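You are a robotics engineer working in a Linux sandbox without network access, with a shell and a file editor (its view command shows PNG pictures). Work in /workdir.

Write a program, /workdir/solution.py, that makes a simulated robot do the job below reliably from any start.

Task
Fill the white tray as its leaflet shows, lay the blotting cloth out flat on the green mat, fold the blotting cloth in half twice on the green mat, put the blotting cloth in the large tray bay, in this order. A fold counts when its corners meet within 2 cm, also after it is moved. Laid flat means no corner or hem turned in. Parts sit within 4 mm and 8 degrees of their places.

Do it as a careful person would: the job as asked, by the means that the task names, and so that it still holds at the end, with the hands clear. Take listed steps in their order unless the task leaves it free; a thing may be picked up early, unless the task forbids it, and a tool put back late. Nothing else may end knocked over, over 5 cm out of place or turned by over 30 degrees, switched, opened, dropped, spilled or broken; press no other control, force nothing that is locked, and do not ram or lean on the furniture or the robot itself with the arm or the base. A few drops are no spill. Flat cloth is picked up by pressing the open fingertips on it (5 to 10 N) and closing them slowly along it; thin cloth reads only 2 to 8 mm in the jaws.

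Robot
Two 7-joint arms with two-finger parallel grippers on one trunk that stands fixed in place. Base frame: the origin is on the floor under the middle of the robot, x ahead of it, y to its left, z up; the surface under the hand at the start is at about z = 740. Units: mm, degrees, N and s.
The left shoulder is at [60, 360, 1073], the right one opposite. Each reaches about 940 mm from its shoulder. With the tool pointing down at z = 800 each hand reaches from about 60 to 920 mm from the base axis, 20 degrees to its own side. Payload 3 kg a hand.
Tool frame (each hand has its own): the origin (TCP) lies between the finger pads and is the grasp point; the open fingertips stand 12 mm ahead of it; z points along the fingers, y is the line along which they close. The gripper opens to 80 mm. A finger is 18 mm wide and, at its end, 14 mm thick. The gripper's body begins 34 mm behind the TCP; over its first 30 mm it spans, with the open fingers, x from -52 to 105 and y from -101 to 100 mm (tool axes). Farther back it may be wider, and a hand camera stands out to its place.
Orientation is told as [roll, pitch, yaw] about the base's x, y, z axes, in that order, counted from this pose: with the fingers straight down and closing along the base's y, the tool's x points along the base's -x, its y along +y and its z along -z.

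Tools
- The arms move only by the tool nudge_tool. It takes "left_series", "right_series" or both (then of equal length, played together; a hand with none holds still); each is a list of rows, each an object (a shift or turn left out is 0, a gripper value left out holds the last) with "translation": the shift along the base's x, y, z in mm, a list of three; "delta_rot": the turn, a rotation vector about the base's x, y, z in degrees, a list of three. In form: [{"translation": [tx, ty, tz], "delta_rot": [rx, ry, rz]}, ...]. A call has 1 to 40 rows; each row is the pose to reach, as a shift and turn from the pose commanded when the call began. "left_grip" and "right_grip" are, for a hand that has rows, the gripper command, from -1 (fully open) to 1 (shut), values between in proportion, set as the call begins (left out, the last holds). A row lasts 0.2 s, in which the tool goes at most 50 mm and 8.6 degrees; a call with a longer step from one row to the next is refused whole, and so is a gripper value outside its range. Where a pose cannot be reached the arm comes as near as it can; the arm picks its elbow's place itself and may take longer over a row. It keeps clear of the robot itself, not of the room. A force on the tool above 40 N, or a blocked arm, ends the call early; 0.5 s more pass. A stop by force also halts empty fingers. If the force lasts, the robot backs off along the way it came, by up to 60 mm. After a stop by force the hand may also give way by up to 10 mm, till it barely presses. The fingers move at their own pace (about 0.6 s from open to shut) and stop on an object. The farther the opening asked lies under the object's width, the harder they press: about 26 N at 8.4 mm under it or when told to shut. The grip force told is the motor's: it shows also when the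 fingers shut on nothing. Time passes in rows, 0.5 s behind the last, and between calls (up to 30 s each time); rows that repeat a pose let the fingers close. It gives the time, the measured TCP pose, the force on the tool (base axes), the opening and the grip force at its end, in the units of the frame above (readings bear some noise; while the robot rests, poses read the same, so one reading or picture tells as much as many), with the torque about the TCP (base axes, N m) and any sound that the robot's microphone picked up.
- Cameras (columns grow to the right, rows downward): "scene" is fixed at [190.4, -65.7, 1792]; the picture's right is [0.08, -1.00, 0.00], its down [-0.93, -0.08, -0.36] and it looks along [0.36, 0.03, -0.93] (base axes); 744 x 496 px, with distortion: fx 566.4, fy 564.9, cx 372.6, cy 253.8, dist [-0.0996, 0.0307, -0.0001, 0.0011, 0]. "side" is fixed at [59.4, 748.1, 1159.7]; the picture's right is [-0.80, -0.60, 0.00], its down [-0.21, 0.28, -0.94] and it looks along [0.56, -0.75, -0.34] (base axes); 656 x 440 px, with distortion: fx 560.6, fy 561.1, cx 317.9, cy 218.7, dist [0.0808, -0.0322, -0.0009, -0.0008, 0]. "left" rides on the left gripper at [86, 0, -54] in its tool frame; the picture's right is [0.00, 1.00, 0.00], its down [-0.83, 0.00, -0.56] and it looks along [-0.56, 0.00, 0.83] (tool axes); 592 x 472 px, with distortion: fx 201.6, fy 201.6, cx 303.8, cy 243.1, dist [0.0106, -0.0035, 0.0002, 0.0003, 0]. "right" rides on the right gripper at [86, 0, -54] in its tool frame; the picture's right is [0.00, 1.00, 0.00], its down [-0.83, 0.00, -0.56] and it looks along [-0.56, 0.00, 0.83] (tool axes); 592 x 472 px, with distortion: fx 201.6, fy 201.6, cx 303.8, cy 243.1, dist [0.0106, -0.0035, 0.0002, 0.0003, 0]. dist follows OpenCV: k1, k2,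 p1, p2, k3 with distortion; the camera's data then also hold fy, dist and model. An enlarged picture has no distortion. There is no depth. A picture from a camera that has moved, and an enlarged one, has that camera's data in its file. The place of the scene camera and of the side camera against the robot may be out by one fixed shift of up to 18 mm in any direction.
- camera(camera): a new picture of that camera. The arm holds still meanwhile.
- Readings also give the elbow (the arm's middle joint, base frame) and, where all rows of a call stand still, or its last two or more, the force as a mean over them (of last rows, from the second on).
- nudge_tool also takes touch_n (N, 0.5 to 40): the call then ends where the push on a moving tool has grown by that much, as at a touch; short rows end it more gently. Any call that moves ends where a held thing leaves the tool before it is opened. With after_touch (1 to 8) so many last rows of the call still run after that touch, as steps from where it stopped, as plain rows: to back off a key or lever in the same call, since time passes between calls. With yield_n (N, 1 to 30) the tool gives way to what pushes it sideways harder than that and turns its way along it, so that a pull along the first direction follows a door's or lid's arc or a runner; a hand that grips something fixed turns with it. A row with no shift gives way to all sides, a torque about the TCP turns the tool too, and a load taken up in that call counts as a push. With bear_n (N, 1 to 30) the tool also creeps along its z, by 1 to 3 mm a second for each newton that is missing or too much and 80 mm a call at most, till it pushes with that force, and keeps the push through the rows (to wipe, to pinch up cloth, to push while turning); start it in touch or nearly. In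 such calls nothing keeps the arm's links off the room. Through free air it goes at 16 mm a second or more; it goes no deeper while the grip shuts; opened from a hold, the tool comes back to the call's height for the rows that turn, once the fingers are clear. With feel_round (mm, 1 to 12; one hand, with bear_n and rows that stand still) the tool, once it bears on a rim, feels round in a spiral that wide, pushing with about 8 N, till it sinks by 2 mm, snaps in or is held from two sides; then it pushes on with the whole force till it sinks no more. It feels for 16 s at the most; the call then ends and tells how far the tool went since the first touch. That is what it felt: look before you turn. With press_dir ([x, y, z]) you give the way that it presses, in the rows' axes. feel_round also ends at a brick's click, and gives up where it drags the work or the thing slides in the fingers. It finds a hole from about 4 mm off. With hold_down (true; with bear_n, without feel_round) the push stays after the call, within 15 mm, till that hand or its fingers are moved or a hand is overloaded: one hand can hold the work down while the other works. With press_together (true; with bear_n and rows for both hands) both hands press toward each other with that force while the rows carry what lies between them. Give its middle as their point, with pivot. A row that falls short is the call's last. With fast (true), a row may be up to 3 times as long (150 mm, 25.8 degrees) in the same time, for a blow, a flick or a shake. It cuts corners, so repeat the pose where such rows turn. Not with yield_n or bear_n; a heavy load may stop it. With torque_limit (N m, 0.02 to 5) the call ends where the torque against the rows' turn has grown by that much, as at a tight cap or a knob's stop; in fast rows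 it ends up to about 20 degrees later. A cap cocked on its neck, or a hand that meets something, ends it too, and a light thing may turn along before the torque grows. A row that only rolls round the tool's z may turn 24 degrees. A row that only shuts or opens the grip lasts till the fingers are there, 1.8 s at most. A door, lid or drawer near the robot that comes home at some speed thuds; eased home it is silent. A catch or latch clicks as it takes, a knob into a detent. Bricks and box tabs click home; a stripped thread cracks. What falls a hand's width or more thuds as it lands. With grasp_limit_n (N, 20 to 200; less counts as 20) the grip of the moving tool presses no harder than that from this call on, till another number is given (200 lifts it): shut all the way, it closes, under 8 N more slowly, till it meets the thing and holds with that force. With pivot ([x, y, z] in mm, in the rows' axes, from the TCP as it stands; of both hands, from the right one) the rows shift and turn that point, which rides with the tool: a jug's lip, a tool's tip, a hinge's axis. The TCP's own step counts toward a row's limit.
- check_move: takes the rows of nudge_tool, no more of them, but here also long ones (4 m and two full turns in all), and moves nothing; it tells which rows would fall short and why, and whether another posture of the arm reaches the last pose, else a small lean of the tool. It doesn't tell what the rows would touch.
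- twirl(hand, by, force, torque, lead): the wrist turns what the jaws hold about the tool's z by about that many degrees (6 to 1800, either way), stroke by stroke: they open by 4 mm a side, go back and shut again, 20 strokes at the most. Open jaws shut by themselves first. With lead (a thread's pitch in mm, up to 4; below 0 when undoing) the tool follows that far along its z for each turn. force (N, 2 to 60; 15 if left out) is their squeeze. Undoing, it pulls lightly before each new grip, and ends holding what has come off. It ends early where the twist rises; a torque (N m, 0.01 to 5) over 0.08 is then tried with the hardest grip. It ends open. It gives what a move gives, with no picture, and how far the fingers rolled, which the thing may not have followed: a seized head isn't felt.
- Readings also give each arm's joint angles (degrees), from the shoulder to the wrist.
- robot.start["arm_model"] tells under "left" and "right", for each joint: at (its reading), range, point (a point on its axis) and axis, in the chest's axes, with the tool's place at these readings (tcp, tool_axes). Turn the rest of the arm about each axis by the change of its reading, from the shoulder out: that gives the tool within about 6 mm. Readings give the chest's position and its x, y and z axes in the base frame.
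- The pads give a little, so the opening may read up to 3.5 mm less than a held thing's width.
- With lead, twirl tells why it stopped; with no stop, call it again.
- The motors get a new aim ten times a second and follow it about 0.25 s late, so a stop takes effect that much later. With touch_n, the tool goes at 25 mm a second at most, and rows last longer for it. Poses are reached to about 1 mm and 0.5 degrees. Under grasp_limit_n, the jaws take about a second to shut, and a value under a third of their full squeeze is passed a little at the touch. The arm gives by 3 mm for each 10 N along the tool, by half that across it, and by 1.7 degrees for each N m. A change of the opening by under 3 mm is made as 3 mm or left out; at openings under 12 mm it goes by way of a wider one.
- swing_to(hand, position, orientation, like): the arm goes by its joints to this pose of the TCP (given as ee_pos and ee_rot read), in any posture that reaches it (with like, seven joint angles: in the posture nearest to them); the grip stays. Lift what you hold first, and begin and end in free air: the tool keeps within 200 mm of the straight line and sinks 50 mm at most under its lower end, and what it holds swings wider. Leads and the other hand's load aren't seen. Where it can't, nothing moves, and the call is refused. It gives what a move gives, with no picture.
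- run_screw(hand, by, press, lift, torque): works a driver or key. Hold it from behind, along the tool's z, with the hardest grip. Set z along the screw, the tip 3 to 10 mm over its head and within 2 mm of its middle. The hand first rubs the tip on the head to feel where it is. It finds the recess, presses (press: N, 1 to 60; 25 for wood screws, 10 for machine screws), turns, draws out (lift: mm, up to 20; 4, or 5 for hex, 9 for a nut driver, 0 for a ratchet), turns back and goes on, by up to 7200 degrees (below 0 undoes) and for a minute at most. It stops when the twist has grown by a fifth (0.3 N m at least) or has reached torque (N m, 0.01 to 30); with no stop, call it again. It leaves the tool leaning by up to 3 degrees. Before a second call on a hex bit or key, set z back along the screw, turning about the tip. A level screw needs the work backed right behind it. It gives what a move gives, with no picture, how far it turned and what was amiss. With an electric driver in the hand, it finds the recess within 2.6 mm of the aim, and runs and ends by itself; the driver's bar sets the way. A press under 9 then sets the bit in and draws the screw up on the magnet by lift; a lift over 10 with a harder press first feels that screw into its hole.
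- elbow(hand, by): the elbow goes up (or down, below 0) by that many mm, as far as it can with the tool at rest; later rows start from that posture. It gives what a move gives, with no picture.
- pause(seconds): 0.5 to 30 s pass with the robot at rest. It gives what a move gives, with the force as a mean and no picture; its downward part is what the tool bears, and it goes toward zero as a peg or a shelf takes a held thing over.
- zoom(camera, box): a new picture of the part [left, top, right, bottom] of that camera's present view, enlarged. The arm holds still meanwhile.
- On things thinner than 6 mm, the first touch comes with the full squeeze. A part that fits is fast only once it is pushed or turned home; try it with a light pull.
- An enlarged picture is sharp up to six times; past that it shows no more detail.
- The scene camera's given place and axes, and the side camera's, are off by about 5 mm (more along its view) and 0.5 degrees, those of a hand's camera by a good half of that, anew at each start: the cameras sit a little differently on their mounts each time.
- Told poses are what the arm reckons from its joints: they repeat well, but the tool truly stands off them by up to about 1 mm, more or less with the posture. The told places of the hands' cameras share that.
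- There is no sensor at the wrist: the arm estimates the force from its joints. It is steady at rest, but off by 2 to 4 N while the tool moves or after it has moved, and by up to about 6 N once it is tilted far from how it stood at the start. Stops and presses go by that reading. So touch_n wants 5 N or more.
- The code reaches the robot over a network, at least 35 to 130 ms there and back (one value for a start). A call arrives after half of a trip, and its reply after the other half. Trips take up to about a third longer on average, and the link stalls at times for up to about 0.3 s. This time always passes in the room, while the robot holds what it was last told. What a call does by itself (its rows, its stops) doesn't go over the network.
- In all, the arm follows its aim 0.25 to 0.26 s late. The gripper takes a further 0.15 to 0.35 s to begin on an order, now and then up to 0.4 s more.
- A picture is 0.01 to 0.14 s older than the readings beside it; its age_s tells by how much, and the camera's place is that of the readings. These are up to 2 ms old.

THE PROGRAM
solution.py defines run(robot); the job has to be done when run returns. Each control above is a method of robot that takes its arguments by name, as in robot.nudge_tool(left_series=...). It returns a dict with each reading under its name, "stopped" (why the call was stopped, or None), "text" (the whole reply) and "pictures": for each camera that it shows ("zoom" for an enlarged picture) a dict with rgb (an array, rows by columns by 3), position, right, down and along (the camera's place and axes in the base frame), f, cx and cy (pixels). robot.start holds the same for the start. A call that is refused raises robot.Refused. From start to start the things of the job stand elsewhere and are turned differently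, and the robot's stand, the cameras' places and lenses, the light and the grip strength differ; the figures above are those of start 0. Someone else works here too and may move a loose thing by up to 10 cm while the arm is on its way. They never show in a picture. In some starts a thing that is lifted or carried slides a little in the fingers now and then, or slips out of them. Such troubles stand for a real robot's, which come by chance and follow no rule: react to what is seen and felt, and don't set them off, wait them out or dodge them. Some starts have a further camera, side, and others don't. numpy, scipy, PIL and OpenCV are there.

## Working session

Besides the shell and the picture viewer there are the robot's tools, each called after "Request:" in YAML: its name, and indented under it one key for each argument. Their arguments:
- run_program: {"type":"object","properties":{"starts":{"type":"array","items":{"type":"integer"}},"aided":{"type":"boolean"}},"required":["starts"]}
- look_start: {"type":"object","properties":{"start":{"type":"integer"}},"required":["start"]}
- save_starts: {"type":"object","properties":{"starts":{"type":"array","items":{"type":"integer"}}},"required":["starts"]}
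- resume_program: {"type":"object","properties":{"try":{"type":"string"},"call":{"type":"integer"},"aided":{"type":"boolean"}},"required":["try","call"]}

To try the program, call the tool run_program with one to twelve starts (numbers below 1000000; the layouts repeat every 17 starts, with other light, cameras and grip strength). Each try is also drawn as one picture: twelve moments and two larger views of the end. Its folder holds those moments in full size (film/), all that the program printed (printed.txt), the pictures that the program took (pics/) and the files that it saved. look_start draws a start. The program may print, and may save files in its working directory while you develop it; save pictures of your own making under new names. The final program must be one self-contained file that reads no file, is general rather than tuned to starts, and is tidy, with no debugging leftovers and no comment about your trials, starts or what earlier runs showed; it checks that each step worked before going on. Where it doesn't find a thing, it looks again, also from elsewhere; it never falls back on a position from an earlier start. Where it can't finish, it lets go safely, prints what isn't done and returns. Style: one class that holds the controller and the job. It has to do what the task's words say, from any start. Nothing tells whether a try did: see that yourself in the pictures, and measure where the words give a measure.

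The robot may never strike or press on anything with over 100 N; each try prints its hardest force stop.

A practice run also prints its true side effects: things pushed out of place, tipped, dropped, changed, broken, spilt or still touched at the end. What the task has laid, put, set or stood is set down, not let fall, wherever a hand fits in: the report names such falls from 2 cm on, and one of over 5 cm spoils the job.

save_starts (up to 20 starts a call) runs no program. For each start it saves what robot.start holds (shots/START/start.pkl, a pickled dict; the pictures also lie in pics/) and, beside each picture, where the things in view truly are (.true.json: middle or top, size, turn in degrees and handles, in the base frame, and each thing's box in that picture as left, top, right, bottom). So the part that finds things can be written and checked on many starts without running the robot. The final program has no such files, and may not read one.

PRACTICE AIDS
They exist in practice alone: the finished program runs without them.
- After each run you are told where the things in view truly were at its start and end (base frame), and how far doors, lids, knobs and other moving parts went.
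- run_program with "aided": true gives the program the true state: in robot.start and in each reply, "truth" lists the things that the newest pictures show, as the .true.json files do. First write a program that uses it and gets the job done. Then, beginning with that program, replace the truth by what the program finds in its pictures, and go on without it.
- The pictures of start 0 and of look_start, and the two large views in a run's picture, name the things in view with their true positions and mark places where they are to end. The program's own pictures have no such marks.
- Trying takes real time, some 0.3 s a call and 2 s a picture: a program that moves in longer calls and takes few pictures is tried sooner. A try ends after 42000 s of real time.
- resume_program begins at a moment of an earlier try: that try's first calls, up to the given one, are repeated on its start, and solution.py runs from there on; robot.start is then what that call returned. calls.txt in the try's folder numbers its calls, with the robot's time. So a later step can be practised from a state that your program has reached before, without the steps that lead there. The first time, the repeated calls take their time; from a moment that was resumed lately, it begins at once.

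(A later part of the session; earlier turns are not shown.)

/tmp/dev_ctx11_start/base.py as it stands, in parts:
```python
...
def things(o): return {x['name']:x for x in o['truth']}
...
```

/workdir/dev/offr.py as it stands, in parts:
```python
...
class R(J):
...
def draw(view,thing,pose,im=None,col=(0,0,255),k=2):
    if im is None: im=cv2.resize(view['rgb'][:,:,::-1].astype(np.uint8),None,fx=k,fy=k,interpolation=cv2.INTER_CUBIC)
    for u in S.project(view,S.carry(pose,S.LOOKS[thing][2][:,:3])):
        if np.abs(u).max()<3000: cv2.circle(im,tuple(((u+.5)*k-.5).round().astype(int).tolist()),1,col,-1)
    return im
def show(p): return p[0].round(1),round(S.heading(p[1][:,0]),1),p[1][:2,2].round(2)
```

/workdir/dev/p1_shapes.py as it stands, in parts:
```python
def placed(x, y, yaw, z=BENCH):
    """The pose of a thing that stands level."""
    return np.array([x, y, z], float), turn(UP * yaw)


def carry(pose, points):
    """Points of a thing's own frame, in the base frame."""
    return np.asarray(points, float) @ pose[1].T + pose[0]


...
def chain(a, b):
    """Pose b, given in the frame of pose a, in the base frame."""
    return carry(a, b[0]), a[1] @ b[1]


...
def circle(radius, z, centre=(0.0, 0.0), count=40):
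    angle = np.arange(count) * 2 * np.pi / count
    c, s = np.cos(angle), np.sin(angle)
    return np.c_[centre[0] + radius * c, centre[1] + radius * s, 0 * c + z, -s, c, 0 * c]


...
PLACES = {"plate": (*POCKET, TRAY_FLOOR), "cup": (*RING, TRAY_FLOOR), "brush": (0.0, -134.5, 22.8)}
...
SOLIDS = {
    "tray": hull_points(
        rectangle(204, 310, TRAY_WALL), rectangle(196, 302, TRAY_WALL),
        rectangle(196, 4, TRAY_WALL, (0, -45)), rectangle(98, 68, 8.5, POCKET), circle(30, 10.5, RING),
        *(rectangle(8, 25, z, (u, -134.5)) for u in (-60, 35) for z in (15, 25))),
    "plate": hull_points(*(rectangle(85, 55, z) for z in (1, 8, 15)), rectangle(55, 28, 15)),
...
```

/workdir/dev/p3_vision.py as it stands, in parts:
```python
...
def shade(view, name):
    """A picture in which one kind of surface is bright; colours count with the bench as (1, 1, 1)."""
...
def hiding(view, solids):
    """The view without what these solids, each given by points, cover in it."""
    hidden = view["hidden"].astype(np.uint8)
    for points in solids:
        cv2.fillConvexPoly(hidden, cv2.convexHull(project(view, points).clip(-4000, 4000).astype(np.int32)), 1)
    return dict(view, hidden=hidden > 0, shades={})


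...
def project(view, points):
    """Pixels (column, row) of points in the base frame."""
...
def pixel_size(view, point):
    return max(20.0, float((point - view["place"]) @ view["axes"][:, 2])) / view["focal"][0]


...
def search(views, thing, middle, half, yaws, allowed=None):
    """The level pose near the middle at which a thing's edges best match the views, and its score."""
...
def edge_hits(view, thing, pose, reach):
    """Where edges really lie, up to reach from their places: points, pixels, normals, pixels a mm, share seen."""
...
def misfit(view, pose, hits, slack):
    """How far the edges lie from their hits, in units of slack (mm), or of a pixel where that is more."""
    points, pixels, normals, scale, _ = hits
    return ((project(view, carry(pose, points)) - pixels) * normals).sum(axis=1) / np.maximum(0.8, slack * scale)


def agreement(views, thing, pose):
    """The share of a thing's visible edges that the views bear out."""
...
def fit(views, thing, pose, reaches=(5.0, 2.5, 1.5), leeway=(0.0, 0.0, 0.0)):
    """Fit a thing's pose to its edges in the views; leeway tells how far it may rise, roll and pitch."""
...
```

```bash
cd /workdir; cat dev/p7_main.py dev/p0_head.py dev/p2_motion.py
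```

```text
    # ---------------------------------------------------------------- the job

    def __init__(self, robot):
        self.robot, self.state = robot, robot.start
        self.aim = {hand: self.pose(hand) for hand in HANDS}
        self.shoulder = {"left": np.array([60.0, 360.0, 1073.0]), "right": np.array([60.0, -360.0, 1073.0])}
        self.errors = {camera: np.zeros(6) for camera in ("scene", *HANDS)}
        self.white, self.things, self.scene, self.filled = {}, {}, [], []
        self.overview, self.tray_home, self.cloth, self.rest_shifted = None, None, None, False
        self.at_cloth, self.stage, self.laid_away, self.doubted = [], 0, True, np.zeros(3)
        self.troubles = (RuntimeError, ValueError, robot.Refused)

    def let_go(self):
        """Set down on the mat what cloth the hands still hold, and take them away."""
        self.aim = {hand: self.pose(hand) for hand in HANDS}
        hands = [hand for hand in self.at_cloth if 0.8 < self.width(hand) < 20]
        self.at_cloth = []
        if hands:
            middle = np.mean([self.aim[hand][0] for hand in hands], axis=0)
            if middle[2] > BENCH + 80:
                self.shift(hands, at_height(self.cloth_place(), middle[2]) - middle - [60, 0, 0], 15)
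            height = middle[2] - BENCH - TIP - 12
            self.shift(hands, [height / 2, 0, -height], 10)
            self.grip(hands, 50, 3)
        self.park()

    def attempt(self, step, *arguments):
        """Try a step; where it goes wrong, say so and let go."""
        try:
            return step(*arguments)
        except self.troubles as trouble:
            print(f"Trying again: {trouble}.")
            self.let_go()
            return None

    def cloth_stage(self):
        """What the cloth's outline shows: 1 flat, 2 folded once, 3 folded twice, 4 in the bay, 0 none of these."""
        corners = np.array(self.corners(self.cloth))
        sides = np.linalg.norm(corners - np.roll(corners, -1, axis=0), axis=1)
        if (np.abs(local(self.things["tray"], self.cloth)[:, :2] - BAY) < np.divide(BAY_SIZE, 2) + 5).all():
            return 4
        if (np.abs(local(self.things["mat"], self.cloth)[:, :2]) > np.divide(MAT_SIZE, 2) + 5).any():
            return 0
        if area(self.cloth) > 0.975 * CLOTH ** 2 and all(corner_angle(self.cloth, c) < 125 for c in corners):
            return 1
        if (np.abs(sides - [CLOTH, CLOTH / 2] * 2) < 16).all():
            return 2
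        return 3 if (np.abs(sides - CLOTH / 2) < 24).all() else 0

    def spread_cloth(self):
        if self.make_room():
            self.fill_tray()
            self.see_cloth()
        right, left, inset = self.cloth_edge()
        self.lay_out(self.lift_edge(right, left, inset), inset > 0)
        self.draw_onto_mat()

    def stow_cloth(self):
        """Lay the cloth out, fold it twice and put it away, choosing each step by how the cloth lies."""
        steps = self.spread_cloth, self.fold_across, self.fold_over, self.put_away
        self.see_cloth()
        for _ in range(9):
            self.attempt(steps[self.stage])
            self.see_cloth(carry(self.things["tray"], [*BAY, 0]) if self.stage == 3 else self.cloth_place())
            seen = self.cloth_stage()
            self.stage = seen if seen <= self.stage + 1 else 0
            if self.stage == len(steps):
                return
        raise RuntimeError("the cloth did not lie as it should")

    def run(self):
        try:
            self.calibrate()
            self.survey("tray", "leaflet", "rest", *PLACES)
            self.see_cloth()
            self.attempt(self.make_room)
            self.fill_tray()
            self.stow_cloth()
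            self.fill_tray()
        except self.troubles as trouble:
            with suppress(*self.troubles):
                self.let_go()
            left = [f"put the {part} in the tray" for part in PLACES if part not in self.filled]
            print(f"Stopped: {trouble}. Not done: {', '.join(left + CLOTH_STEPS[self.stage:])}.")
        else:
            print("Done: the tray is filled and the folded cloth lies in its large bay.")
"""Fill the build-up tray, lay the blotting cloth flat, fold it twice and put it in the tray."""
from contextlib import suppress
from functools import partial
from itertools import product, takewhile

import cv2
import numpy as np
from scipy.optimize import least_squares
from scipy.spatial.transform import Rotation

# Units: mm, degrees, N. A pose is a pair (position, rotation matrix) in the base frame.
HANDS = ("left", "right")
UP = np.array([0.0, 0.0, 1.0])
DOWN = np.diag([-1.0, 1.0, -1.0])   # tool axes with the fingers straight down
BENCH = 740.0                       # height of the bench top
TIP = 12.3                          # fingertips ahead of the TCP

# Arm: wrist centre behind and beside the TCP, its reach, and the middle of the hand's roll range.
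WRIST_BACK, WRIST_SIDE, WRIST_REACH = 207.0, 88.0, 712.0
ROLL_MIDDLE = {"left": -45.0, "right": 45.0}
ROLL_SPAN = 150.0
PARK = {"left": (290.0, 600.0, 1060.0), "right": (290.0, -660.0, 1060.0)}

# Cloth: its side, the jaws' opening for a pinch, and how far from a side edge the pinch is made.
CLOTH, PINCH, PINCH_SIDE = 270.0, 38.0, 14.0
HEM = 5.0                           # cloth left outside the jaws when an edge is pinched
EDGE_HANG = CLOTH - PINCH - HEM     # how far the cloth then hangs down
EDGE_SPAN = CLOTH - 2 * PINCH_SIDE + 2   # and how far apart the hands hold it
END_PINCH = 34.0                    # opening for taking two layers at a strip's end
END_TILT = 1.5                      # tilt that sets one finger on them and the other on the mat
END_SHARE = 0.62                    # where that is done, from the strip's open edge to its crease
CORNER_DEPTH = 26.0                 # how far from its open corner the folded cloth is taken
CORNER_PITCH = -12.0                # lean of the hand there, so that the fingertips slide on their edges
RIDGE_DEPTH = 48.0                  # how far from that corner the ridge left by the jaws is spread
PACKET_HALF = 95.0                  # half the folded cloth's diagonal
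PACKET_HANG = 170.0                 # how far it hangs down from the jaws
CLOTH_STEPS = ["lay the cloth out flat", "fold it once", "fold it a second time", "put it in the bay"]


def other(hand):
    return HANDS[hand == "left"]


def unit(v):
    v = np.asarray(v, float)
    return v / np.linalg.norm(v)


def norm(v):
    return float(np.linalg.norm(v))


def turn(vector):
    """Rotation matrix of a rotation vector in degrees."""
    return Rotation.from_rotvec(np.radians(vector)).as_matrix()


def turn_vector(rot):
    return np.degrees(Rotation.from_matrix(rot).as_rotvec())


def wrap(angle, period=360.0):
    return (angle + period / 2) % period - period / 2


def heading(v):
    return float(np.degrees(np.arctan2(v[1], v[0])))


def toward(angle):
    return np.array([np.cos(np.radians(angle)), np.sin(np.radians(angle)), 0.0])


def at_height(point, z):
    return np.array([point[0], point[1], z], float)


def ease(t):
    return t * t * (3 - 2 * t)


def tool_rot(yaw, lean=(0.0, 0.0)):
    """Tool axes for a yaw and a lean (degrees by which the fingers point toward +x and +y)."""
    return turn([lean[1], -lean[0], 0.0]) @ turn(UP * yaw) @ DOWN


def yaw_and_lean(rot):
    """Inverse of tool_rot."""
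    z = rot[:, 2]
    side = max(np.hypot(z[0], z[1]), 1e-9)
    lean = z[:2] / side * np.degrees(np.arctan2(side, -z[2]))
    return heading(-(turn([lean[1], -lean[0], 0.0]).T @ rot)[:, 0]), lean


    # ---------------------------------------------------------------- moving the arms

    def pose(self, hand):
        """The measured pose of a hand."""
        rot = Rotation.from_euler("xyz", self.state[hand + "_ee_rot"], degrees=True).as_matrix()
        return np.array(self.state[hand + "_ee_pos"], float), rot @ DOWN

    def width(self, hand):
        return float(self.state[hand + "_width"])

    def roll(self, hand, point, yaw):
        """How far a yaw lies from the middle of the wrist's range at that point."""
        return wrap(yaw - heading(point - self.shoulder[hand]) - ROLL_MIDDLE[hand])

    def spare_reach(self, hand, pose):
        """How much farther the arm could stretch at that pose."""
        z = pose[1][:, 2]
        arm = pose[0] - WRIST_BACK * z - self.shoulder[hand]
        along = arm @ z
        return WRIST_REACH - np.hypot(along, norm(arm - along * z) - WRIST_SIDE)

    def reaches(self, hand, pose):
        return (self.spare_reach(hand, pose) > 0
                and abs(self.roll(hand, pose[0], yaw_and_lean(pose[1])[0])) < ROLL_SPAN)

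    def leaned(self, hand, point, yaw, lean=(0.0, 0.0), spare=4.0):
        """The pose at that point, leaning outward by no more than the arm's reach demands."""
        out = unit((point - self.shoulder[hand])[:2])
        for extra in np.arange(0.0, 45.0, 0.5):
            pose = point, tool_rot(yaw, np.asarray(lean) + extra * out)
            if self.spare_reach(hand, pose) > spare:
                break
        return pose

    def between(self, hand, a, b, shares):
        """Poses from a to b, the wrist rolling the way that its range allows."""
        (yaw_a, lean_a), (yaw_b, lean_b) = yaw_and_lean(a[1]), yaw_and_lean(b[1])
        swing = heading(b[0] - self.shoulder[hand]) - heading(a[0] - self.shoulder[hand])
        by = self.roll(hand, b[0], yaw_b) - self.roll(hand, a[0], yaw_a) + swing
        if abs(wrap(by)) < 15:
            by = wrap(by)
        return [(a[0] + s * (b[0] - a[0]), tool_rot(yaw_a + s * by, lean_a + s * (lean_b - lean_a)))
                for s in shares]

    def row_count(self, hand, a, b, step):
        probe = [a] + self.between(hand, a, b, np.arange(1, 9) / 8)
        angle = sum(norm(turn_vector(q[1] @ p[1].T)) for p, q in zip(probe, probe[1:]))
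        return int(max(1, np.ceil(norm(b[0] - a[0]) / step), np.ceil(angle / 7.8)))

    def route(self, hand, goals, step):
        """Rows that lead from the commanded pose through the goals."""
        path = [self.aim[hand]]
        for goal in goals:
            count = self.row_count(hand, path[-1], goal, step)
            path += self.between(hand, path[-1], goal, np.arange(1, count + 1) / count)
        return path[1:]

    def rows(self, hand, path):
        point, rot = self.aim[hand]
        return [{"translation": (p - point).tolist(), "delta_rot": turn_vector(r @ rot.T).tolist()}
                for p, r in path]

    def play(self, paths, opening=None, **options):
        """Run the hands through their paths together. Returns False if they did not get to the end."""
        count = max(len(path) for path in paths.values())
        paths = {h: [self.aim[h]] + path + path[-1:] * (count - len(path)) for h, path in paths.items()}
        fine = {h: [] for h in paths}
        for i in range(count):
            pieces = max(self.row_count(h, p[i], p[i + 1], 49.0) for h, p in paths.items())
            for h, p in paths.items():
                fine[h] += self.between(h, p[i], p[i + 1], np.arange(1, pieces + 1) / pieces)
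        if opening is not None:
            options.update({h + "_grip": float(np.clip(1 - opening / 40, -1, 1)) for h in paths})
        total = len(next(iter(fine.values())))
        size = int(np.ceil(total / np.ceil(total / 40)))
        for first in range(0, total, size):
            part = {h: path[first:first + size] for h, path in fine.items()}
            series = {h + "_series": self.rows(h, path) for h, path in part.items()}
            self.state = self.robot.nudge_tool(**series, **options)
            stopped = self.state["stopped"] is not None
            stopped |= any(norm(self.pose(h)[0] - path[-1][0]) > 14 for h, path in part.items())
            stopped |= "out of reach" in self.state["text"]
            for h, path in part.items():
                self.aim[h] = self.pose(h) if stopped else path[-1]
            if stopped:
                return False
        return True

    def move(self, goals, step=45.0, **options):
        """Move hands straight to a pose, or through a list of poses."""
        paths = {h: self.route(h, g if isinstance(g, list) else [g], step) for h, g in goals.items()}
        return self.play(paths, **options)

    def shift(self, hands, by, step=45.0, **options):
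        return self.move({h: (self.aim[h][0] + by, self.aim[h][1]) for h in hands}, step, **options)

    def grip(self, hands, opening, rows=1):
        """Open the jaws to a width, or shut them (0), standing still."""
        self.play({h: [self.aim[h]] * rows for h in hands}, opening, grasp_limit_n=40)

    def travel(self, goals, height=BENCH + 170, **options):
        """Go up, across and down to the goals."""
        routes = {}
        for hand, goal in goals.items():
            point, rot = self.aim[hand]
            routes[hand] = [goal]
            if goal[0][2] < height:
                routes[hand].insert(0, (at_height(goal[0], height), goal[1]))
            if point[2] < height:
                routes[hand].insert(0, (at_height(point, height), rot))
        return self.move(routes, 48.0, **options)

    def park(self, hands=HANDS):
        """Take hands out of the scene camera's view of the bench."""
        goals = {}
        for hand in hands:
            point = np.array(PARK[hand])
            if norm(self.aim[hand][0] - point) > 20:
                yaw = heading(point - self.shoulder[hand]) + ROLL_MIDDLE[hand]
                now = self.roll(hand, self.aim[hand][0], yaw_and_lean(self.aim[hand][1])[0])
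                goals[hand] = point, tool_rot(yaw + np.clip(now, -70, 70))
        if goals and not self.travel(goals):
            for hand, goal in goals.items():
                self.raise_elbows([hand])
                self.travel({hand: goal})
        for hand in hands:
            self.untwist(hand)

    def untwist(self, hand):
        """Swing an arm whose shoulder has twisted back to its plain posture, the tool ending where it is."""
        point, rot = self.pose(hand)
        if abs(self.state[hand + "_joint angles"][2]) > 25 and point[2] > BENCH + 250:
            sign, bearing = (-1 if hand == "left" else 1), heading(point - self.shoulder[hand])
            roll = self.roll(hand, point, yaw_and_lean(rot)[0]) + ROLL_MIDDLE[hand]
            with suppress(self.robot.Refused):
                self.state = self.robot.swing_to(
                    hand=hand, position=self.state[hand + "_ee_pos"], orientation=self.state[hand + "_ee_rot"],
                    like=[sign * bearing, -35, 0, 155, 0, 60, -sign * roll])
                self.aim[hand] = self.pose(hand)

    def raise_elbows(self, hands=HANDS):
        """Bring elbows that have drifted sideways back up, the tools at rest."""
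        for hand in hands:
            point, rot = self.pose(hand)
            side = unit(np.cross(UP, point - WRIST_BACK * rot[:, 2] - self.shoulder[hand]))
            if abs((self.state[hand + "_elbow"] - self.shoulder[hand]) @ side) > 110:
                self.state = self.robot.elbow(hand=hand, by=300)
```

```bash
cd /workdir; cat > /tmp/a1.py <<'E'
import sys; sys.path.insert(0,'/workdir/dev')
from offr import *
r=R('078_start102')
print(r.white)
import glob
print([f.split('/')[-1] for f in sorted(glob.glob(r.d+'/pics/*.png'))])
for n in (33,35,37,41):
    v=r.v(n)
    p=S.fit([v],'cup',S.placed(709,353,0))
    print(n,'place',v['place'].round(),show(p),round(S.agreement([v],'cup',p),2))
    sc,q=S.search([v],'cup',np.array([709,353,740.]),200,[0])
    print('   search',round(sc,2),show(q), round(S.agreement([v],'cup',S.fit([v],'cup',q)),2), S.search([v],'cup',np.array([709,353,740.]),5,[0])[0])
E
python3 /tmp/a1.py; cat runs/078_start102/printed.txt; cat runs/078_start102/calls.txt | tail -22
```

```text
{'left': array([107.37, 106.45,  99.25]), 'right': array([155.12, 152.75, 143.99]), 'scene': array([135.41, 133.69, 125.41])}
['000_left.png', '000_right.png', '000_scene.png', '000_side.png', '003_scene.png', '005_left.png', '008_left.png', '010_left.png', '014_right.png', '017_right.png', '019_right.png', '021_right.png', '024_zoom.png', '025_zoom.png', '026_zoom.png', '028_zoom.png', '029_zoom.png', '030_zoom.png', '033_left.png', '035_left.png', '037_left.png', '041_right.png']
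33 place [576. 314. 975.] (array([707.8, 353.1, 740. ]), 15.4, array([0., 0.])) 0.51
   search 0.35 (array([708., 353., 740.]), 0.0, array([0., 0.])) 0.55 0.34892353415489197
35 place [575.  74. 975.] (array([707.7, 353. , 740. ]), 15.8, array([0., 0.])) 0.51
   search 0.4 (array([708., 353., 740.]), 0.0, array([0., 0.])) 0.51 0.4045082926750183
37 place [406. 245. 975.] (array([709. , 353.4, 740. ]), -24.1, array([ 0., -0.])) 0.38
   search 0.26 (array([882., 218., 740.]), 0.0, array([0., 0.])) 0.4 0.20721986889839172
41 place [ 461. -152.  973.] (array([709., 353., 740.]), 0.0, array([0., 0.])) 0.0
   search 0.2 (array([698., 183., 740.]), 0.0, array([0., 0.])) 0.41 0.0
Stopped: the cup was not found. Not done: put the plate in the tray, put the cup in the tray, put the brush in the tray, lay the cloth out flat, fold it once, fold it a second time, put it in the bay.
14 27.0 s camera
15 29.8 s nudge_tool
16 29.9 s camera
17 31.7 s nudge_tool
18 31.8 s camera
19 35.0 s nudge_tool
20 35.2 s zoom
21 35.4 s zoom
22 41.1 s zoom
23 41.2 s zoom
24 41.4 s zoom
25 41.5 s zoom
26 50.5 s nudge_tool
27 50.6 s camera
28 52.2 s nudge_tool
29 52.4 s camera
30 54.4 s nudge_tool
31 54.5 s camera
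32 57.2 s nudge_tool
33 61.1 s nudge_tool
34 61.4 s camera
35 64.7 s nudge_tool
```

```bash
cd /workdir; cat dev/p6_parts.py
```

```text
    # ---------------------------------------------------------------- planning grasps

    def obstacles(self, *but):
        return np.vstack([carry(pose, SOLIDS[name]) for name, pose in self.things.items()
                          if name in SOLIDS and name not in but])

    @staticmethod
    def room(pose, opening, points):
        """The gripper's clearance at a pose and on its way down to it."""
        gaps = [clearance((pose[0] + UP * rise, pose[1]), opening, points) for rise in (0, 20)]
        return min(gaps + [lowest(pose, opening)[1] - BENCH - 12])

    def strain(self, hand, pose):
        """What it costs the arm to hold a pose; infinite where it can't."""
        if not self.reaches(hand, pose):
            return np.inf
        yaw, lean = yaw_and_lean(pose[1])
        return (0.1 * norm(lean) + 0.05 * max(0, abs(self.roll(hand, pose[0], yaw)) - 90)
                + 0.1 * max(0, 15 - self.spare_reach(hand, pose)))

    def grasps(self, thing):
        """Ways to take a part, each as its cost, the gripper's pose and the part's pose in the gripper."""
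        pose = self.things[thing]
        offsets, spins, rolls = {
            "plate": ((0, -10, 10, -18, 18), (0, 180), (0,)),
            "cup": ((0,), range(0, 360, 15), (0,)),
            "brush": (range(-50, 41, 10), (0, 180), (0, -4, 4, -8, 8, -12, 12, -18, 18))}[thing]
        for offset, spin, pitch, roll in product(offsets, spins, (0, -8, 8, -16, 16, -24, 24), rolls):
            yaw = heading(pose[1][:, 0]) + spin
            rot = tool_rot(yaw, (pitch * toward(yaw) + roll * toward(yaw + 90))[:2])
            if thing == "brush":
                tcp = carry(pose, [offset, 0, 0]) - (TIP - 7) * rot[:, 2]
                shallow = max(0.0, BENCH - 0.7 - lowest((tcp, rot), 12)[0])
                tcp, axis = tcp - shallow * rot[:, 2], pose[1][:, 0]
                across = unit(np.cross(axis, rot[:, 2]))
                part = pose[0], np.c_[axis, across, np.cross(axis, across)]
                cost = 0.004 * (offset - 5) ** 2 + 0.2 * abs(roll) + 2 * shallow if shallow < 4 else np.inf
            else:
                point = carry(pose, [offset, 0, 8.5 if thing == "plate" else 24])
                tcp = point - TIP * rot[:, 2]
                tcp = tcp + UP * (point[2] - lowest((tcp, rot), 0)[0])
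                part = pose if thing == "plate" else placed(*pose[0][:2], yaw, pose[0][2])
                cost = 0.2 * abs(offset)
            if cost < np.inf:
                yield cost + 0.1 * abs(pitch), (tcp, rot), chain(inverse((tcp, rot)), part)

    def places(self, thing):
        """The poses in which a part sits in the tray as the leaflet shows."""
        spins = {"plate": (0, 180), "cup": range(0, 360, 15), "brush": (0,)}[thing]
        return [chain(self.things["tray"], (np.array(PLACES[thing]), turn(UP * spin))) for spin in spins]

    def spare_places(self, thing):
        """Free spots on the mat, to put a part down for a while."""
        spots = carry(self.things["mat"], list(product((-80, 0, 80), (80, 20, -40, -100), [4.5 * (thing == "brush")])))
        free = [spot for spot in spots if np.linalg.norm((self.obstacles(thing) - spot)[:, :2], axis=1).min() > 110]
        return [(spot, turn(UP * yaw)) for spot in free[:4] for yaw in range(0, 360, 45)]

    def plan(self, thing, places):
        """The best hand, gripper pose, hold and place (by its number) to move a part; None if there is none."""
        points, picks, best = self.obstacles(thing), [], (np.inf, None)
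        for cost, pose, held in self.grasps(thing):
            costs = {hand: cost + self.strain(hand, pose) for hand in HANDS}
            if min(costs.values()) == np.inf:
                continue
            gap = min(self.room(pose, JAWS[thing][1], points), clearance(pose, JAWS[thing][0], points))
            if gap > 0.5:
                picks += [(costs[hand] + max(0, 6 - gap), hand, pose, held) for hand in HANDS]
        for cost, hand, pose, held in sorted(picks, key=lambda pick: pick[0]):
            for number, place in enumerate(places):
                end = chain(place, inverse(held))
                total = cost + self.strain(hand, end) + 0.004 * norm(turn_vector(end[1] @ pose[1].T))
                if total < best[0] and (gap := self.room((end[0] + UP * 3, end[1]), JAWS[thing][2], points)) > 0.5:
                    total += max(0, 3 - gap)
                    best = min(best, (total, (hand, pose, held, number)), key=lambda option: option[0])
        return best[1]

    # ---------------------------------------------------------------- moving parts

    def hover(self, hand, thing, pose, opening, height):
        """Stand over a pose at a thing and look; returns the pose set right by what the hand sees."""
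        fixed = chain(inverse(self.things[thing]), pose)
        self.park([other(hand)])
        self.travel({hand: (at_height(pose[0], BENCH + height), pose[1])}, opening=opening)
        if not self.still_there(self.look(hand), thing):
            raise RuntimeError(f"the {thing} has been moved")
        return pose if thing == "brush" else chain(self.things[thing], fixed)

    def lower(self, hand, pose):
        """Go down to a pose, gently at the end; returns how far short of it something stopped the hand."""
        if self.move({hand: [(at_height(pose[0], self.aim[hand][0][2]), pose[1]), (pose[0] + UP * 22, pose[1])]}, 14):
            self.move({hand: pose}, 4, touch_n=7)
        return self.pose(hand)[0][2] - pose[0][2]

    def holds(self, hand, thing):
        return -5 < self.width(hand) - JAWS[thing][0] < 3.5

    def carry_part(self, hand, thing, held, goal):
        """Carry a part to a pose of the gripper, as low as the things in the way allow."""
        start, points = self.aim[hand], self.obstacles(thing)
        low, high = SOLIDS[thing].min(axis=0) - 10, SOLIDS[thing].max(axis=0) + [10, 10, 100]
        shares = np.linspace(0, 1, 17)
        for rise, late in product((0, 15, 35, 60, 110), (1, 2.5)):
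            ends = [(at_height(point, max(start[0][2], goal[0][2]) + rise), rot) for point, rot in (start, goal)]
            path = [(a[0], b[1]) for a, b in zip(self.between(hand, *ends, ease(shares)),
                                                 self.between(hand, *ends, ease(shares) ** late))]
            inside = (local(chain(pose, held), points) for pose in path[3:])
            if (all(clearance(pose, JAWS[thing][0], points) > 8 for pose in path[3:])
                    and not any(((low < near) & (near < high)).all(axis=1).any() for near in inside)):
                break
        short = norm(goal[0] - start[0]) < 10 and norm(turn_vector(goal[1] @ start[1].T)) < 5
        if not self.move({hand: goal if short else path + [goal]}, 30) or not self.holds(hand, thing):
            raise RuntimeError(f"the {thing} left the fingers")

    def line_up(self, hand, thing, held, places, number):
        """Lift a part and bring it over its place; returns the gripper's pose for setting it down."""
        self.shift([hand], UP * 32, 8)
        for height in (30, 30, 110, 30, 110, 30):
            goal = chain(places(thing)[number], inverse(held))
            self.carry_part(hand, thing, held, (goal[0] + UP * height, goal[1]))
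            self.things[thing] = chain(self.pose(hand), held)
            with suppress(RuntimeError):
                if places != self.places or self.still_there(self.look(hand), "tray") and height == 30:
                    return chain(places(thing)[number], inverse(held))
        raise RuntimeError("the tray was lost from sight")

    def move_part(self, thing, places):
        """Take a part and set it down at one of its places. Returns False if no grasp can do that."""
        plan = self.plan(thing, places(thing))
        if plan is None:
            return False
        hand, pose, held, number = plan
        pose = self.hover(hand, thing, pose, JAWS[thing][1], 85 if thing == "cup" else 60)
        if self.lower(hand, pose) > 3:
            raise RuntimeError(f"something lies in the way to the {thing}")
        self.grip([hand], 0)
        try:
            if not self.holds(hand, thing):
                raise RuntimeError(f"the {thing} was not caught")
            pose = self.line_up(hand, thing, held, places, number)
        finally:
            self.grip([hand], 0)
            if self.holds(hand, thing):
                self.lower(hand, (pose[0] + UP * (thing == "plate"), pose[1]))
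            self.things[thing] = chain(pose, held)
            self.grip([hand], max(JAWS[thing][2], self.width(hand) + 6), 3)
            self.shift([hand], UP * 45, 12)
        if thing == "cup" and places == self.places:
            self.centre_cup(hand)
        return True

    def centre_cup(self, hand):
        """Shut the jaws on the cup once more, crosswise, in case it slid in them and stands on its ring's rim."""
        point, yaw = carry(self.things["tray"], PLACES["cup"]) + UP * 24, yaw_and_lean(self.aim[hand][1])[0]
        for spin in (90, -90, 65, -65, 115, -115):
            pose = self.level_tips(hand, point, yaw + spin, 0)
            if self.reaches(hand, pose) and self.room(pose, 76, self.obstacles("cup")) > 2:
                if self.move({hand: (pose[0] + UP * 45, pose[1])}, opening=76) and self.lower(hand, pose) < 3:
                    self.grip([hand], 0)
                    self.grip([hand], 66, 3)
                self.shift([hand], UP * 45, 12)
                return

    def rake(self, thing, pull, spots, opening):
        """Draw a thing along, the fingertips behind it at the best of the spots (point, distance, cost)."""
        points, others, options = self.obstacles(), self.obstacles(thing, "leaflet"), []
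        for (spot, distance, cost), hand, pitch, gap in product(spots, HANDS, range(0, 25, 4), (11, 13, 16, 20)):
            rot = tool_rot(heading(-pull), -pull[:2] * pitch)
            tcp = spot - pull * gap - TIP * rot[:, 2]
            pose = tcp + UP * (spot[2] - lowest((tcp, rot), opening)[0]), rot
            by = pull * (gap - 9 + max(12, distance))
            room = min(self.room(pose, opening, points), clearance((pose[0] + by, rot), opening, others))
            if room > 0.3:
                options.append((cost + self.strain(hand, pose) + 2 * max(0, 4 - room), hand, pose, by))
        cost, hand, pose, by = min(options, key=lambda option: option[0], default=(np.inf,) * 4)
        if cost == np.inf:
            return False
        if self.lower(hand, self.hover(hand, thing, pose, opening, 60)) > 3:
            raise RuntimeError(f"the fingers did not get behind the {thing}")
        self.shift([hand], by, 4)
        self.shift([hand], -pull * 3 + UP * 45, 12)
        return True

    def shift_rest(self):
        """Draw the brush rest a little toward the robot, once only. Returns whether it did."""
        if self.rest_shifted:
            return False
        rest = self.things["rest"]
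        pull = rest[1][:, 1] * -np.sign(rest[1][:, 1] @ self.things["leaflet"][1][:, 0])
        self.rest_shifted = self.rake("rest", pull, [(rest[0] - pull * 15 + UP * 12, 38, 0)], 80)
        return self.rest_shifted

    def draw_out(self, thing):
        """Make room for the gripper's body between a part and the leaflet. Returns False if that can't be done."""
        pose, leaflet = self.things[thing], self.things["leaflet"]
        pull = -leaflet[1][:, 0]
        if thing != "brush":
            behind = pose[0] - pull * ((pose[0] - carry(pose, SOLIDS[thing])) @ pull).max()
            return self.rake(thing, pull, [(behind + UP * 8, 84 + local(leaflet, pose[0])[0], 0)], 30)
        others, spots, least = local(leaflet, self.obstacles("brush", "leaflet")), [], np.inf
        for s in range(-50, 51, 5):
            spot = carry(pose, [s, 0, 0])
            swept = line((s - 14 if s > 0 else -85, 0, 0), (85 if s > 0 else s + 14, 0, 0))[:, :3]
            ahead, beside, _ = (local(leaflet, carry(pose, swept))[:, None] - others).T
            free = ahead[(np.abs(beside) < 6) & (ahead > 0)].min(initial=200) - 26
            wanted = 74 + local(leaflet, spot)[0]
            least = min(least, wanted - free)
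            spots.append((spot - pull * 4.5 - UP * min(6.0, spot[2] - BENCH - 1.5), min(wanted, free),
                          0.03 * abs(s) + 0.3 * max(0, wanted - free)))
        return least > 18 and self.shift_rest() or self.rake("brush", pull, spots, 0) or self.shift_rest()

    def brush_over(self, pose, half, height=-np.inf):
        """Whether some of the brush lies within that much of a pose, and higher over it than the height."""
        brush = local(pose, carry(self.things["brush"], SOLIDS["brush"]))
        return ((np.abs(brush[:, :2]) < half).all(axis=1) & (brush[:, 2] > height)).any()

    def brush_blocks(self, thing):
        """Whether the brush lies on the plate that is to be moved, or across a part's place."""
        if self.brush_over(self.places(thing)[0], (46, 31) if thing == "plate" else (28, 28)):
            self.measure_brush()
            return True
        if thing == "plate" and self.brush_over(self.things["plate"], (42, 27)):
            self.measure_brush()
            return self.brush_over(self.things["plate"], (42, 27), 16)
        return False

    def misplaced(self, thing, slack):
        """Whether a part, as last seen, is off its place in the tray by more than the slack."""
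        point, rot = chain(inverse(self.things["tray"]), self.things[thing])
        angle = {"plate": wrap(heading(rot[:, 0]), 180), "cup": 0, "brush": heading(rot[:, 0])}[thing]
        return norm((point - PLACES[thing])[:2]) > slack or abs(angle) > 1.8 * slack

    def in_place(self, thing, strict):
        """Whether a part sits in its place. Where the scene camera leaves a doubt, a hand takes a close look."""
        slack = 2.8 if strict and thing not in self.filled else 3.6
        if thing == "cup" and self.misplaced(thing, slack) and not self.misplaced(thing, 7):
            view = self.look_at(self.things[thing][0])
            with suppress(RuntimeError):
                self.still_there(view, "tray")
                self.still_there(view, thing)
        return not self.misplaced(thing, slack)

    def fetch(self, thing):
        """One step toward getting a part into the tray."""
        if thing == "brush":
            self.measure_brush()
        elif self.brush_blocks(thing):
            if self.move_part("brush", self.spare_places) or self.draw_out("brush"):
                return
            raise RuntimeError("no way to take the brush out of the way was found")
        on_mat = (np.abs(local(self.things["mat"], self.things[thing][0])[:2]) < 130).all()
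        if not (self.move_part(thing, self.places) or not on_mat and self.move_part(thing, self.spare_places)
                or self.draw_out(thing)):
            raise RuntimeError(f"no way to take the {thing} was found")

    def make_room(self):
        """Slide the tray a little where it leaves too little room for the work; True if it did."""
        tray, home, mat = self.things["tray"], self.tray_home, self.things["mat"]
        loose = np.vstack([self.obstacles("tray", *self.filled), self.cloth])[::3]
        rim = rectangle(*TRAY_SIZE, 0, step=400)[:, :3]
        pinches = self.line_grasp(*self.cloth_edge()).values()

        def cost(pose):
            free = local(mat, carry(pose, rim))[:, 1].min() + MAT_SIZE[1] / 2
            gap = beyond_tray(pose, loose).min()
            room = min(clearance(pinch, PINCH, carry(pose, FULL_TRAY)) for pinch in pinches)
            shift, spin = norm(pose[0] - tray[0]), norm(turn_vector(pose[1] @ tray[1].T))
            return (max(0, 318 - free) + 2 * max(0, 18 - gap) + 4 * max(0, 7 - room)
                    + 0.1 * shift + 0.3 * spin + 5 * (shift + spin > 0))

        goals = [(home[0] + [dx, dy, 0], turn(UP * spin) @ home[1]) for dx in (0, -12, -24, 12)
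                 for dy in range(-44, 45, 4) for spin in range(-20, 21, 5) if np.hypot(dx, dy) < 45]
        goal, options = min([tray] + goals, key=cost), []
        if goal is tray:
            return False
        for (u, v, yaw), spin, hand in product(((0, 153, 0), (100, 60, 90), (-100, 60, 90)), (0, 180), HANDS):
            hold = np.array([u, v, TIP + 6.5]), tool_rot(yaw + spin)
            start, end = chain(tray, hold), chain(goal, hold)
            options.append((self.strain(hand, start) + self.strain(hand, end) - 0.05 * norm(end[0] - start[0])
                            + max(0, 5 - self.room(start, 24, self.obstacles("tray"))), hand, hold))
        _, hand, hold = min(options, key=lambda option: option[0])
        if self.lower(hand, self.hover(hand, "tray", chain(tray, hold), 24, 70)) > 3:
            raise RuntimeError("the fingers did not get over the tray's wall")
        self.grip([hand], 0)
        self.move({hand: chain(goal, hold)}, 6)
        self.grip([hand], 24, 3)
        self.shift([hand], UP * 45, 15)
        self.remember("tray", goal)
        self.tray_home = home
        return True

    def fill_tray(self):
        """Bring the parts to their places in their order, looking at all of them again after every move."""
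        for count in range(20):
            self.survey("tray", "leaflet", "rest", *PLACES)
            self.filled = list(takewhile(partial(self.in_place, strict=count < 9), PLACES))
            if len(self.filled) == len(PLACES):
                return
            self.attempt(self.fetch, list(PLACES)[len(self.filled)])
        raise RuntimeError("the parts did not come to sit in their places")
```

```bash
cd /workdir; cat > /tmp/a2.py <<'E'
import sys; sys.path.insert(0,'/workdir/dev')
from offr import *
r=R('078_start102')
ims=[]
for n in (33,35,37,28,29,30,26):
    v=r.v(n)
    p=S.fit([v],'cup',S.placed(708,353,0))
    c=S.project(v,p[0]+[0,0,35])
    print(n,c.round(),show(p),round(S.agreement([v],'cup',p),2))
    if not (0<c[0]<v['rgb'].shape[1] and 0<c[1]<v['rgb'].shape[0]): continue
    h=int(55/S.pixel_size(v,p[0]+[0,0,50]))
    k=300/(2*h)
    M=np.array([[k,0,150-k*c[0]],[0,k,150-k*c[1]]])
    im=cv2.warpAffine(v['rgb'][:,:,::-1].astype(np.uint8),M,(300,300),flags=cv2.INTER_CUBIC)
    im2=im.copy()
    hits=S.edge_hits(v,'cup',p,3.0); ok=np.abs(S.misfit(v,p,hits,0.8))<1.1
    for u,o in zip(hits[1],ok): cv2.circle(im2,tuple((M@[*u,1]).round().astype(int).tolist()),2,(0,255,0) if o else (0,0,255),-1)
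    ims.append(np.vstack([im,im2]))
cv2.imwrite('/tmp/cup102.png',np.hstack(ims))
E
python3 /tmp/a2.py
```

```text
33 [336. 240.] (array([707.8, 353.1, 740. ]), -15.4, array([ 0., -0.])) 0.55
35 [540. 241.] (array([707.7, 353. , 740. ]), -16.1, array([0., 0.])) 0.51
37 [368. 325.] (array([709. , 353.4, 740. ]), -23.5, array([ 0., -0.])) 0.38
28 [245. -84.] (array([708., 353., 740.]), 0.0, array([0., 0.])) 0.0
29 [-476.  331.] (array([708., 353., 740.]), 0.0, array([0., 0.])) 0.0
30 [-477.  -87.] (array([708., 353., 740.]), 0.0, array([0., 0.])) 0.0
26 [246. 331.] (array([708.7, 353.1, 740. ]), -6.6, array([ 0., -0.])) 0.94
```

View /tmp/cup102.png

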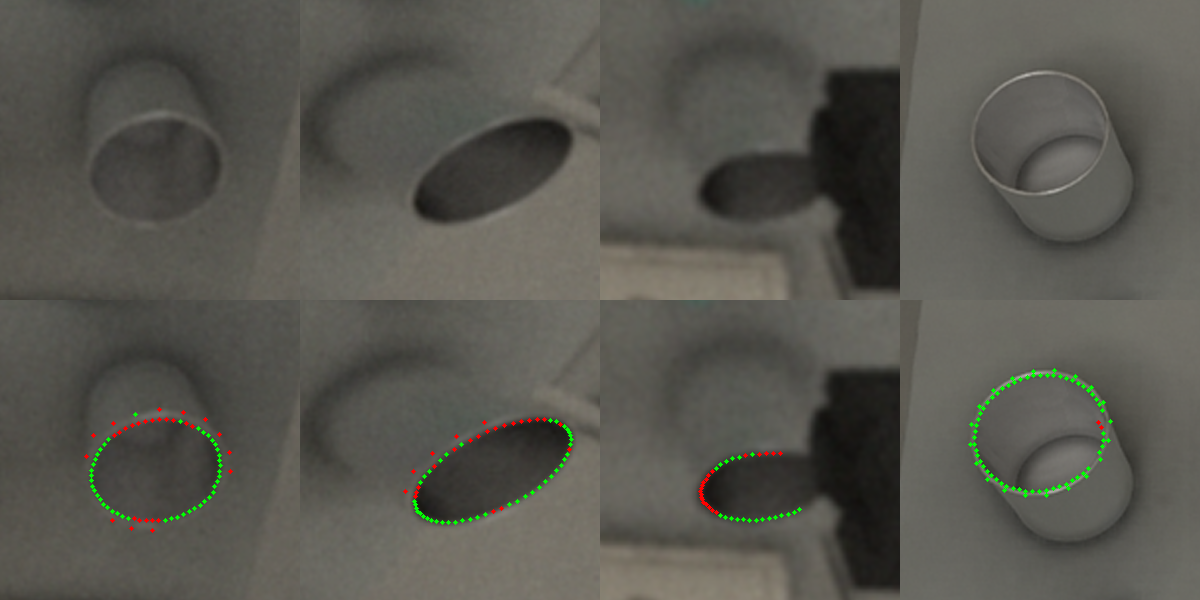

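```bash
cd /workdir; cat > /tmp/a3.py <<'E'
import sys; sys.path.insert(0,'/workdir/dev')
from offr import *
r=R('078_start106')
import glob
print([f.split('/')[-1] for f in sorted(glob.glob(r.d+'/pics/*.png'))][-30:])
print(show(r.things['tray']))
v=r.v(250,8.)
t=r.things['tray']
cloth = cv2.dilate((S.shade(v, "teal") > 0.35).astype(np.uint8), np.ones((3, 3), np.uint8))
parts={k:S.chain(t,(np.array(S.PLACES[k]),np.eye(3))) for k in ('plate','cup')}
v = S.hiding(v, [S.carry(parts[part], S.SOLIDS[part]) for part in ("plate", "cup")])
v["hidden"] |= cloth > 0
p=S.fit([v],'tray',t,leeway=(.3,0,0)); print(show(p),S.agreement([v],'tray',p),S.edge_hits(v,'tray',p,3.)[-1])
im=draw(v,'tray',p)
h=cv2.resize(v['hidden'].astype(np.uint8),None,fx=2,fy=2,interpolation=0)>0
im[h]=im[h]*.6+[60,0,0]
cv2.imwrite('/tmp/t106.png',im)
E
python3 /tmp/a3.py; cat runs/078_start106/printed.txt
```

```text
['142_zoom.png', '143_zoom.png', '144_zoom.png', '145_zoom.png', '148_left.png', '150_zoom.png', '151_zoom.png', '152_zoom.png', '153_zoom.png', '157_right.png', '158_left.png', '186_zoom.png', '187_zoom.png', '190_right.png', '191_left.png', '200_zoom.png', '203_right.png', '237_zoom.png', '240_right.png', '250_right.png', '256_zoom.png', '257_zoom.png', '258_zoom.png', '259_zoom.png', '260_zoom.png', '265_zoom.png', '269_zoom.png', '274_zoom.png', '278_zoom.png', '283_zoom.png']
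(array([591.3,  47. , 740. ]), -87.9, array([0., 0.]))
(array([594. ,  45.3, 740. ]), -88.0, array([-0., -0.])) 0.2996092053842814 0.1094224924012158
Trying again: the cup left the fingers.
Trying again: the tray was lost from sight.
Trying again: the hands did not get to the cloth.
Trying again: the hands did not get to the cloth.
Trying again: the hands did not get to the cloth.
Trying again: the hands did not get to the cloth.
Trying again: the hands did not get to the cloth.
Stopped: the cloth did not lie as it should. Not done: lay the cloth out flat, fold it once, fold it a second time, put it in the bay.
```

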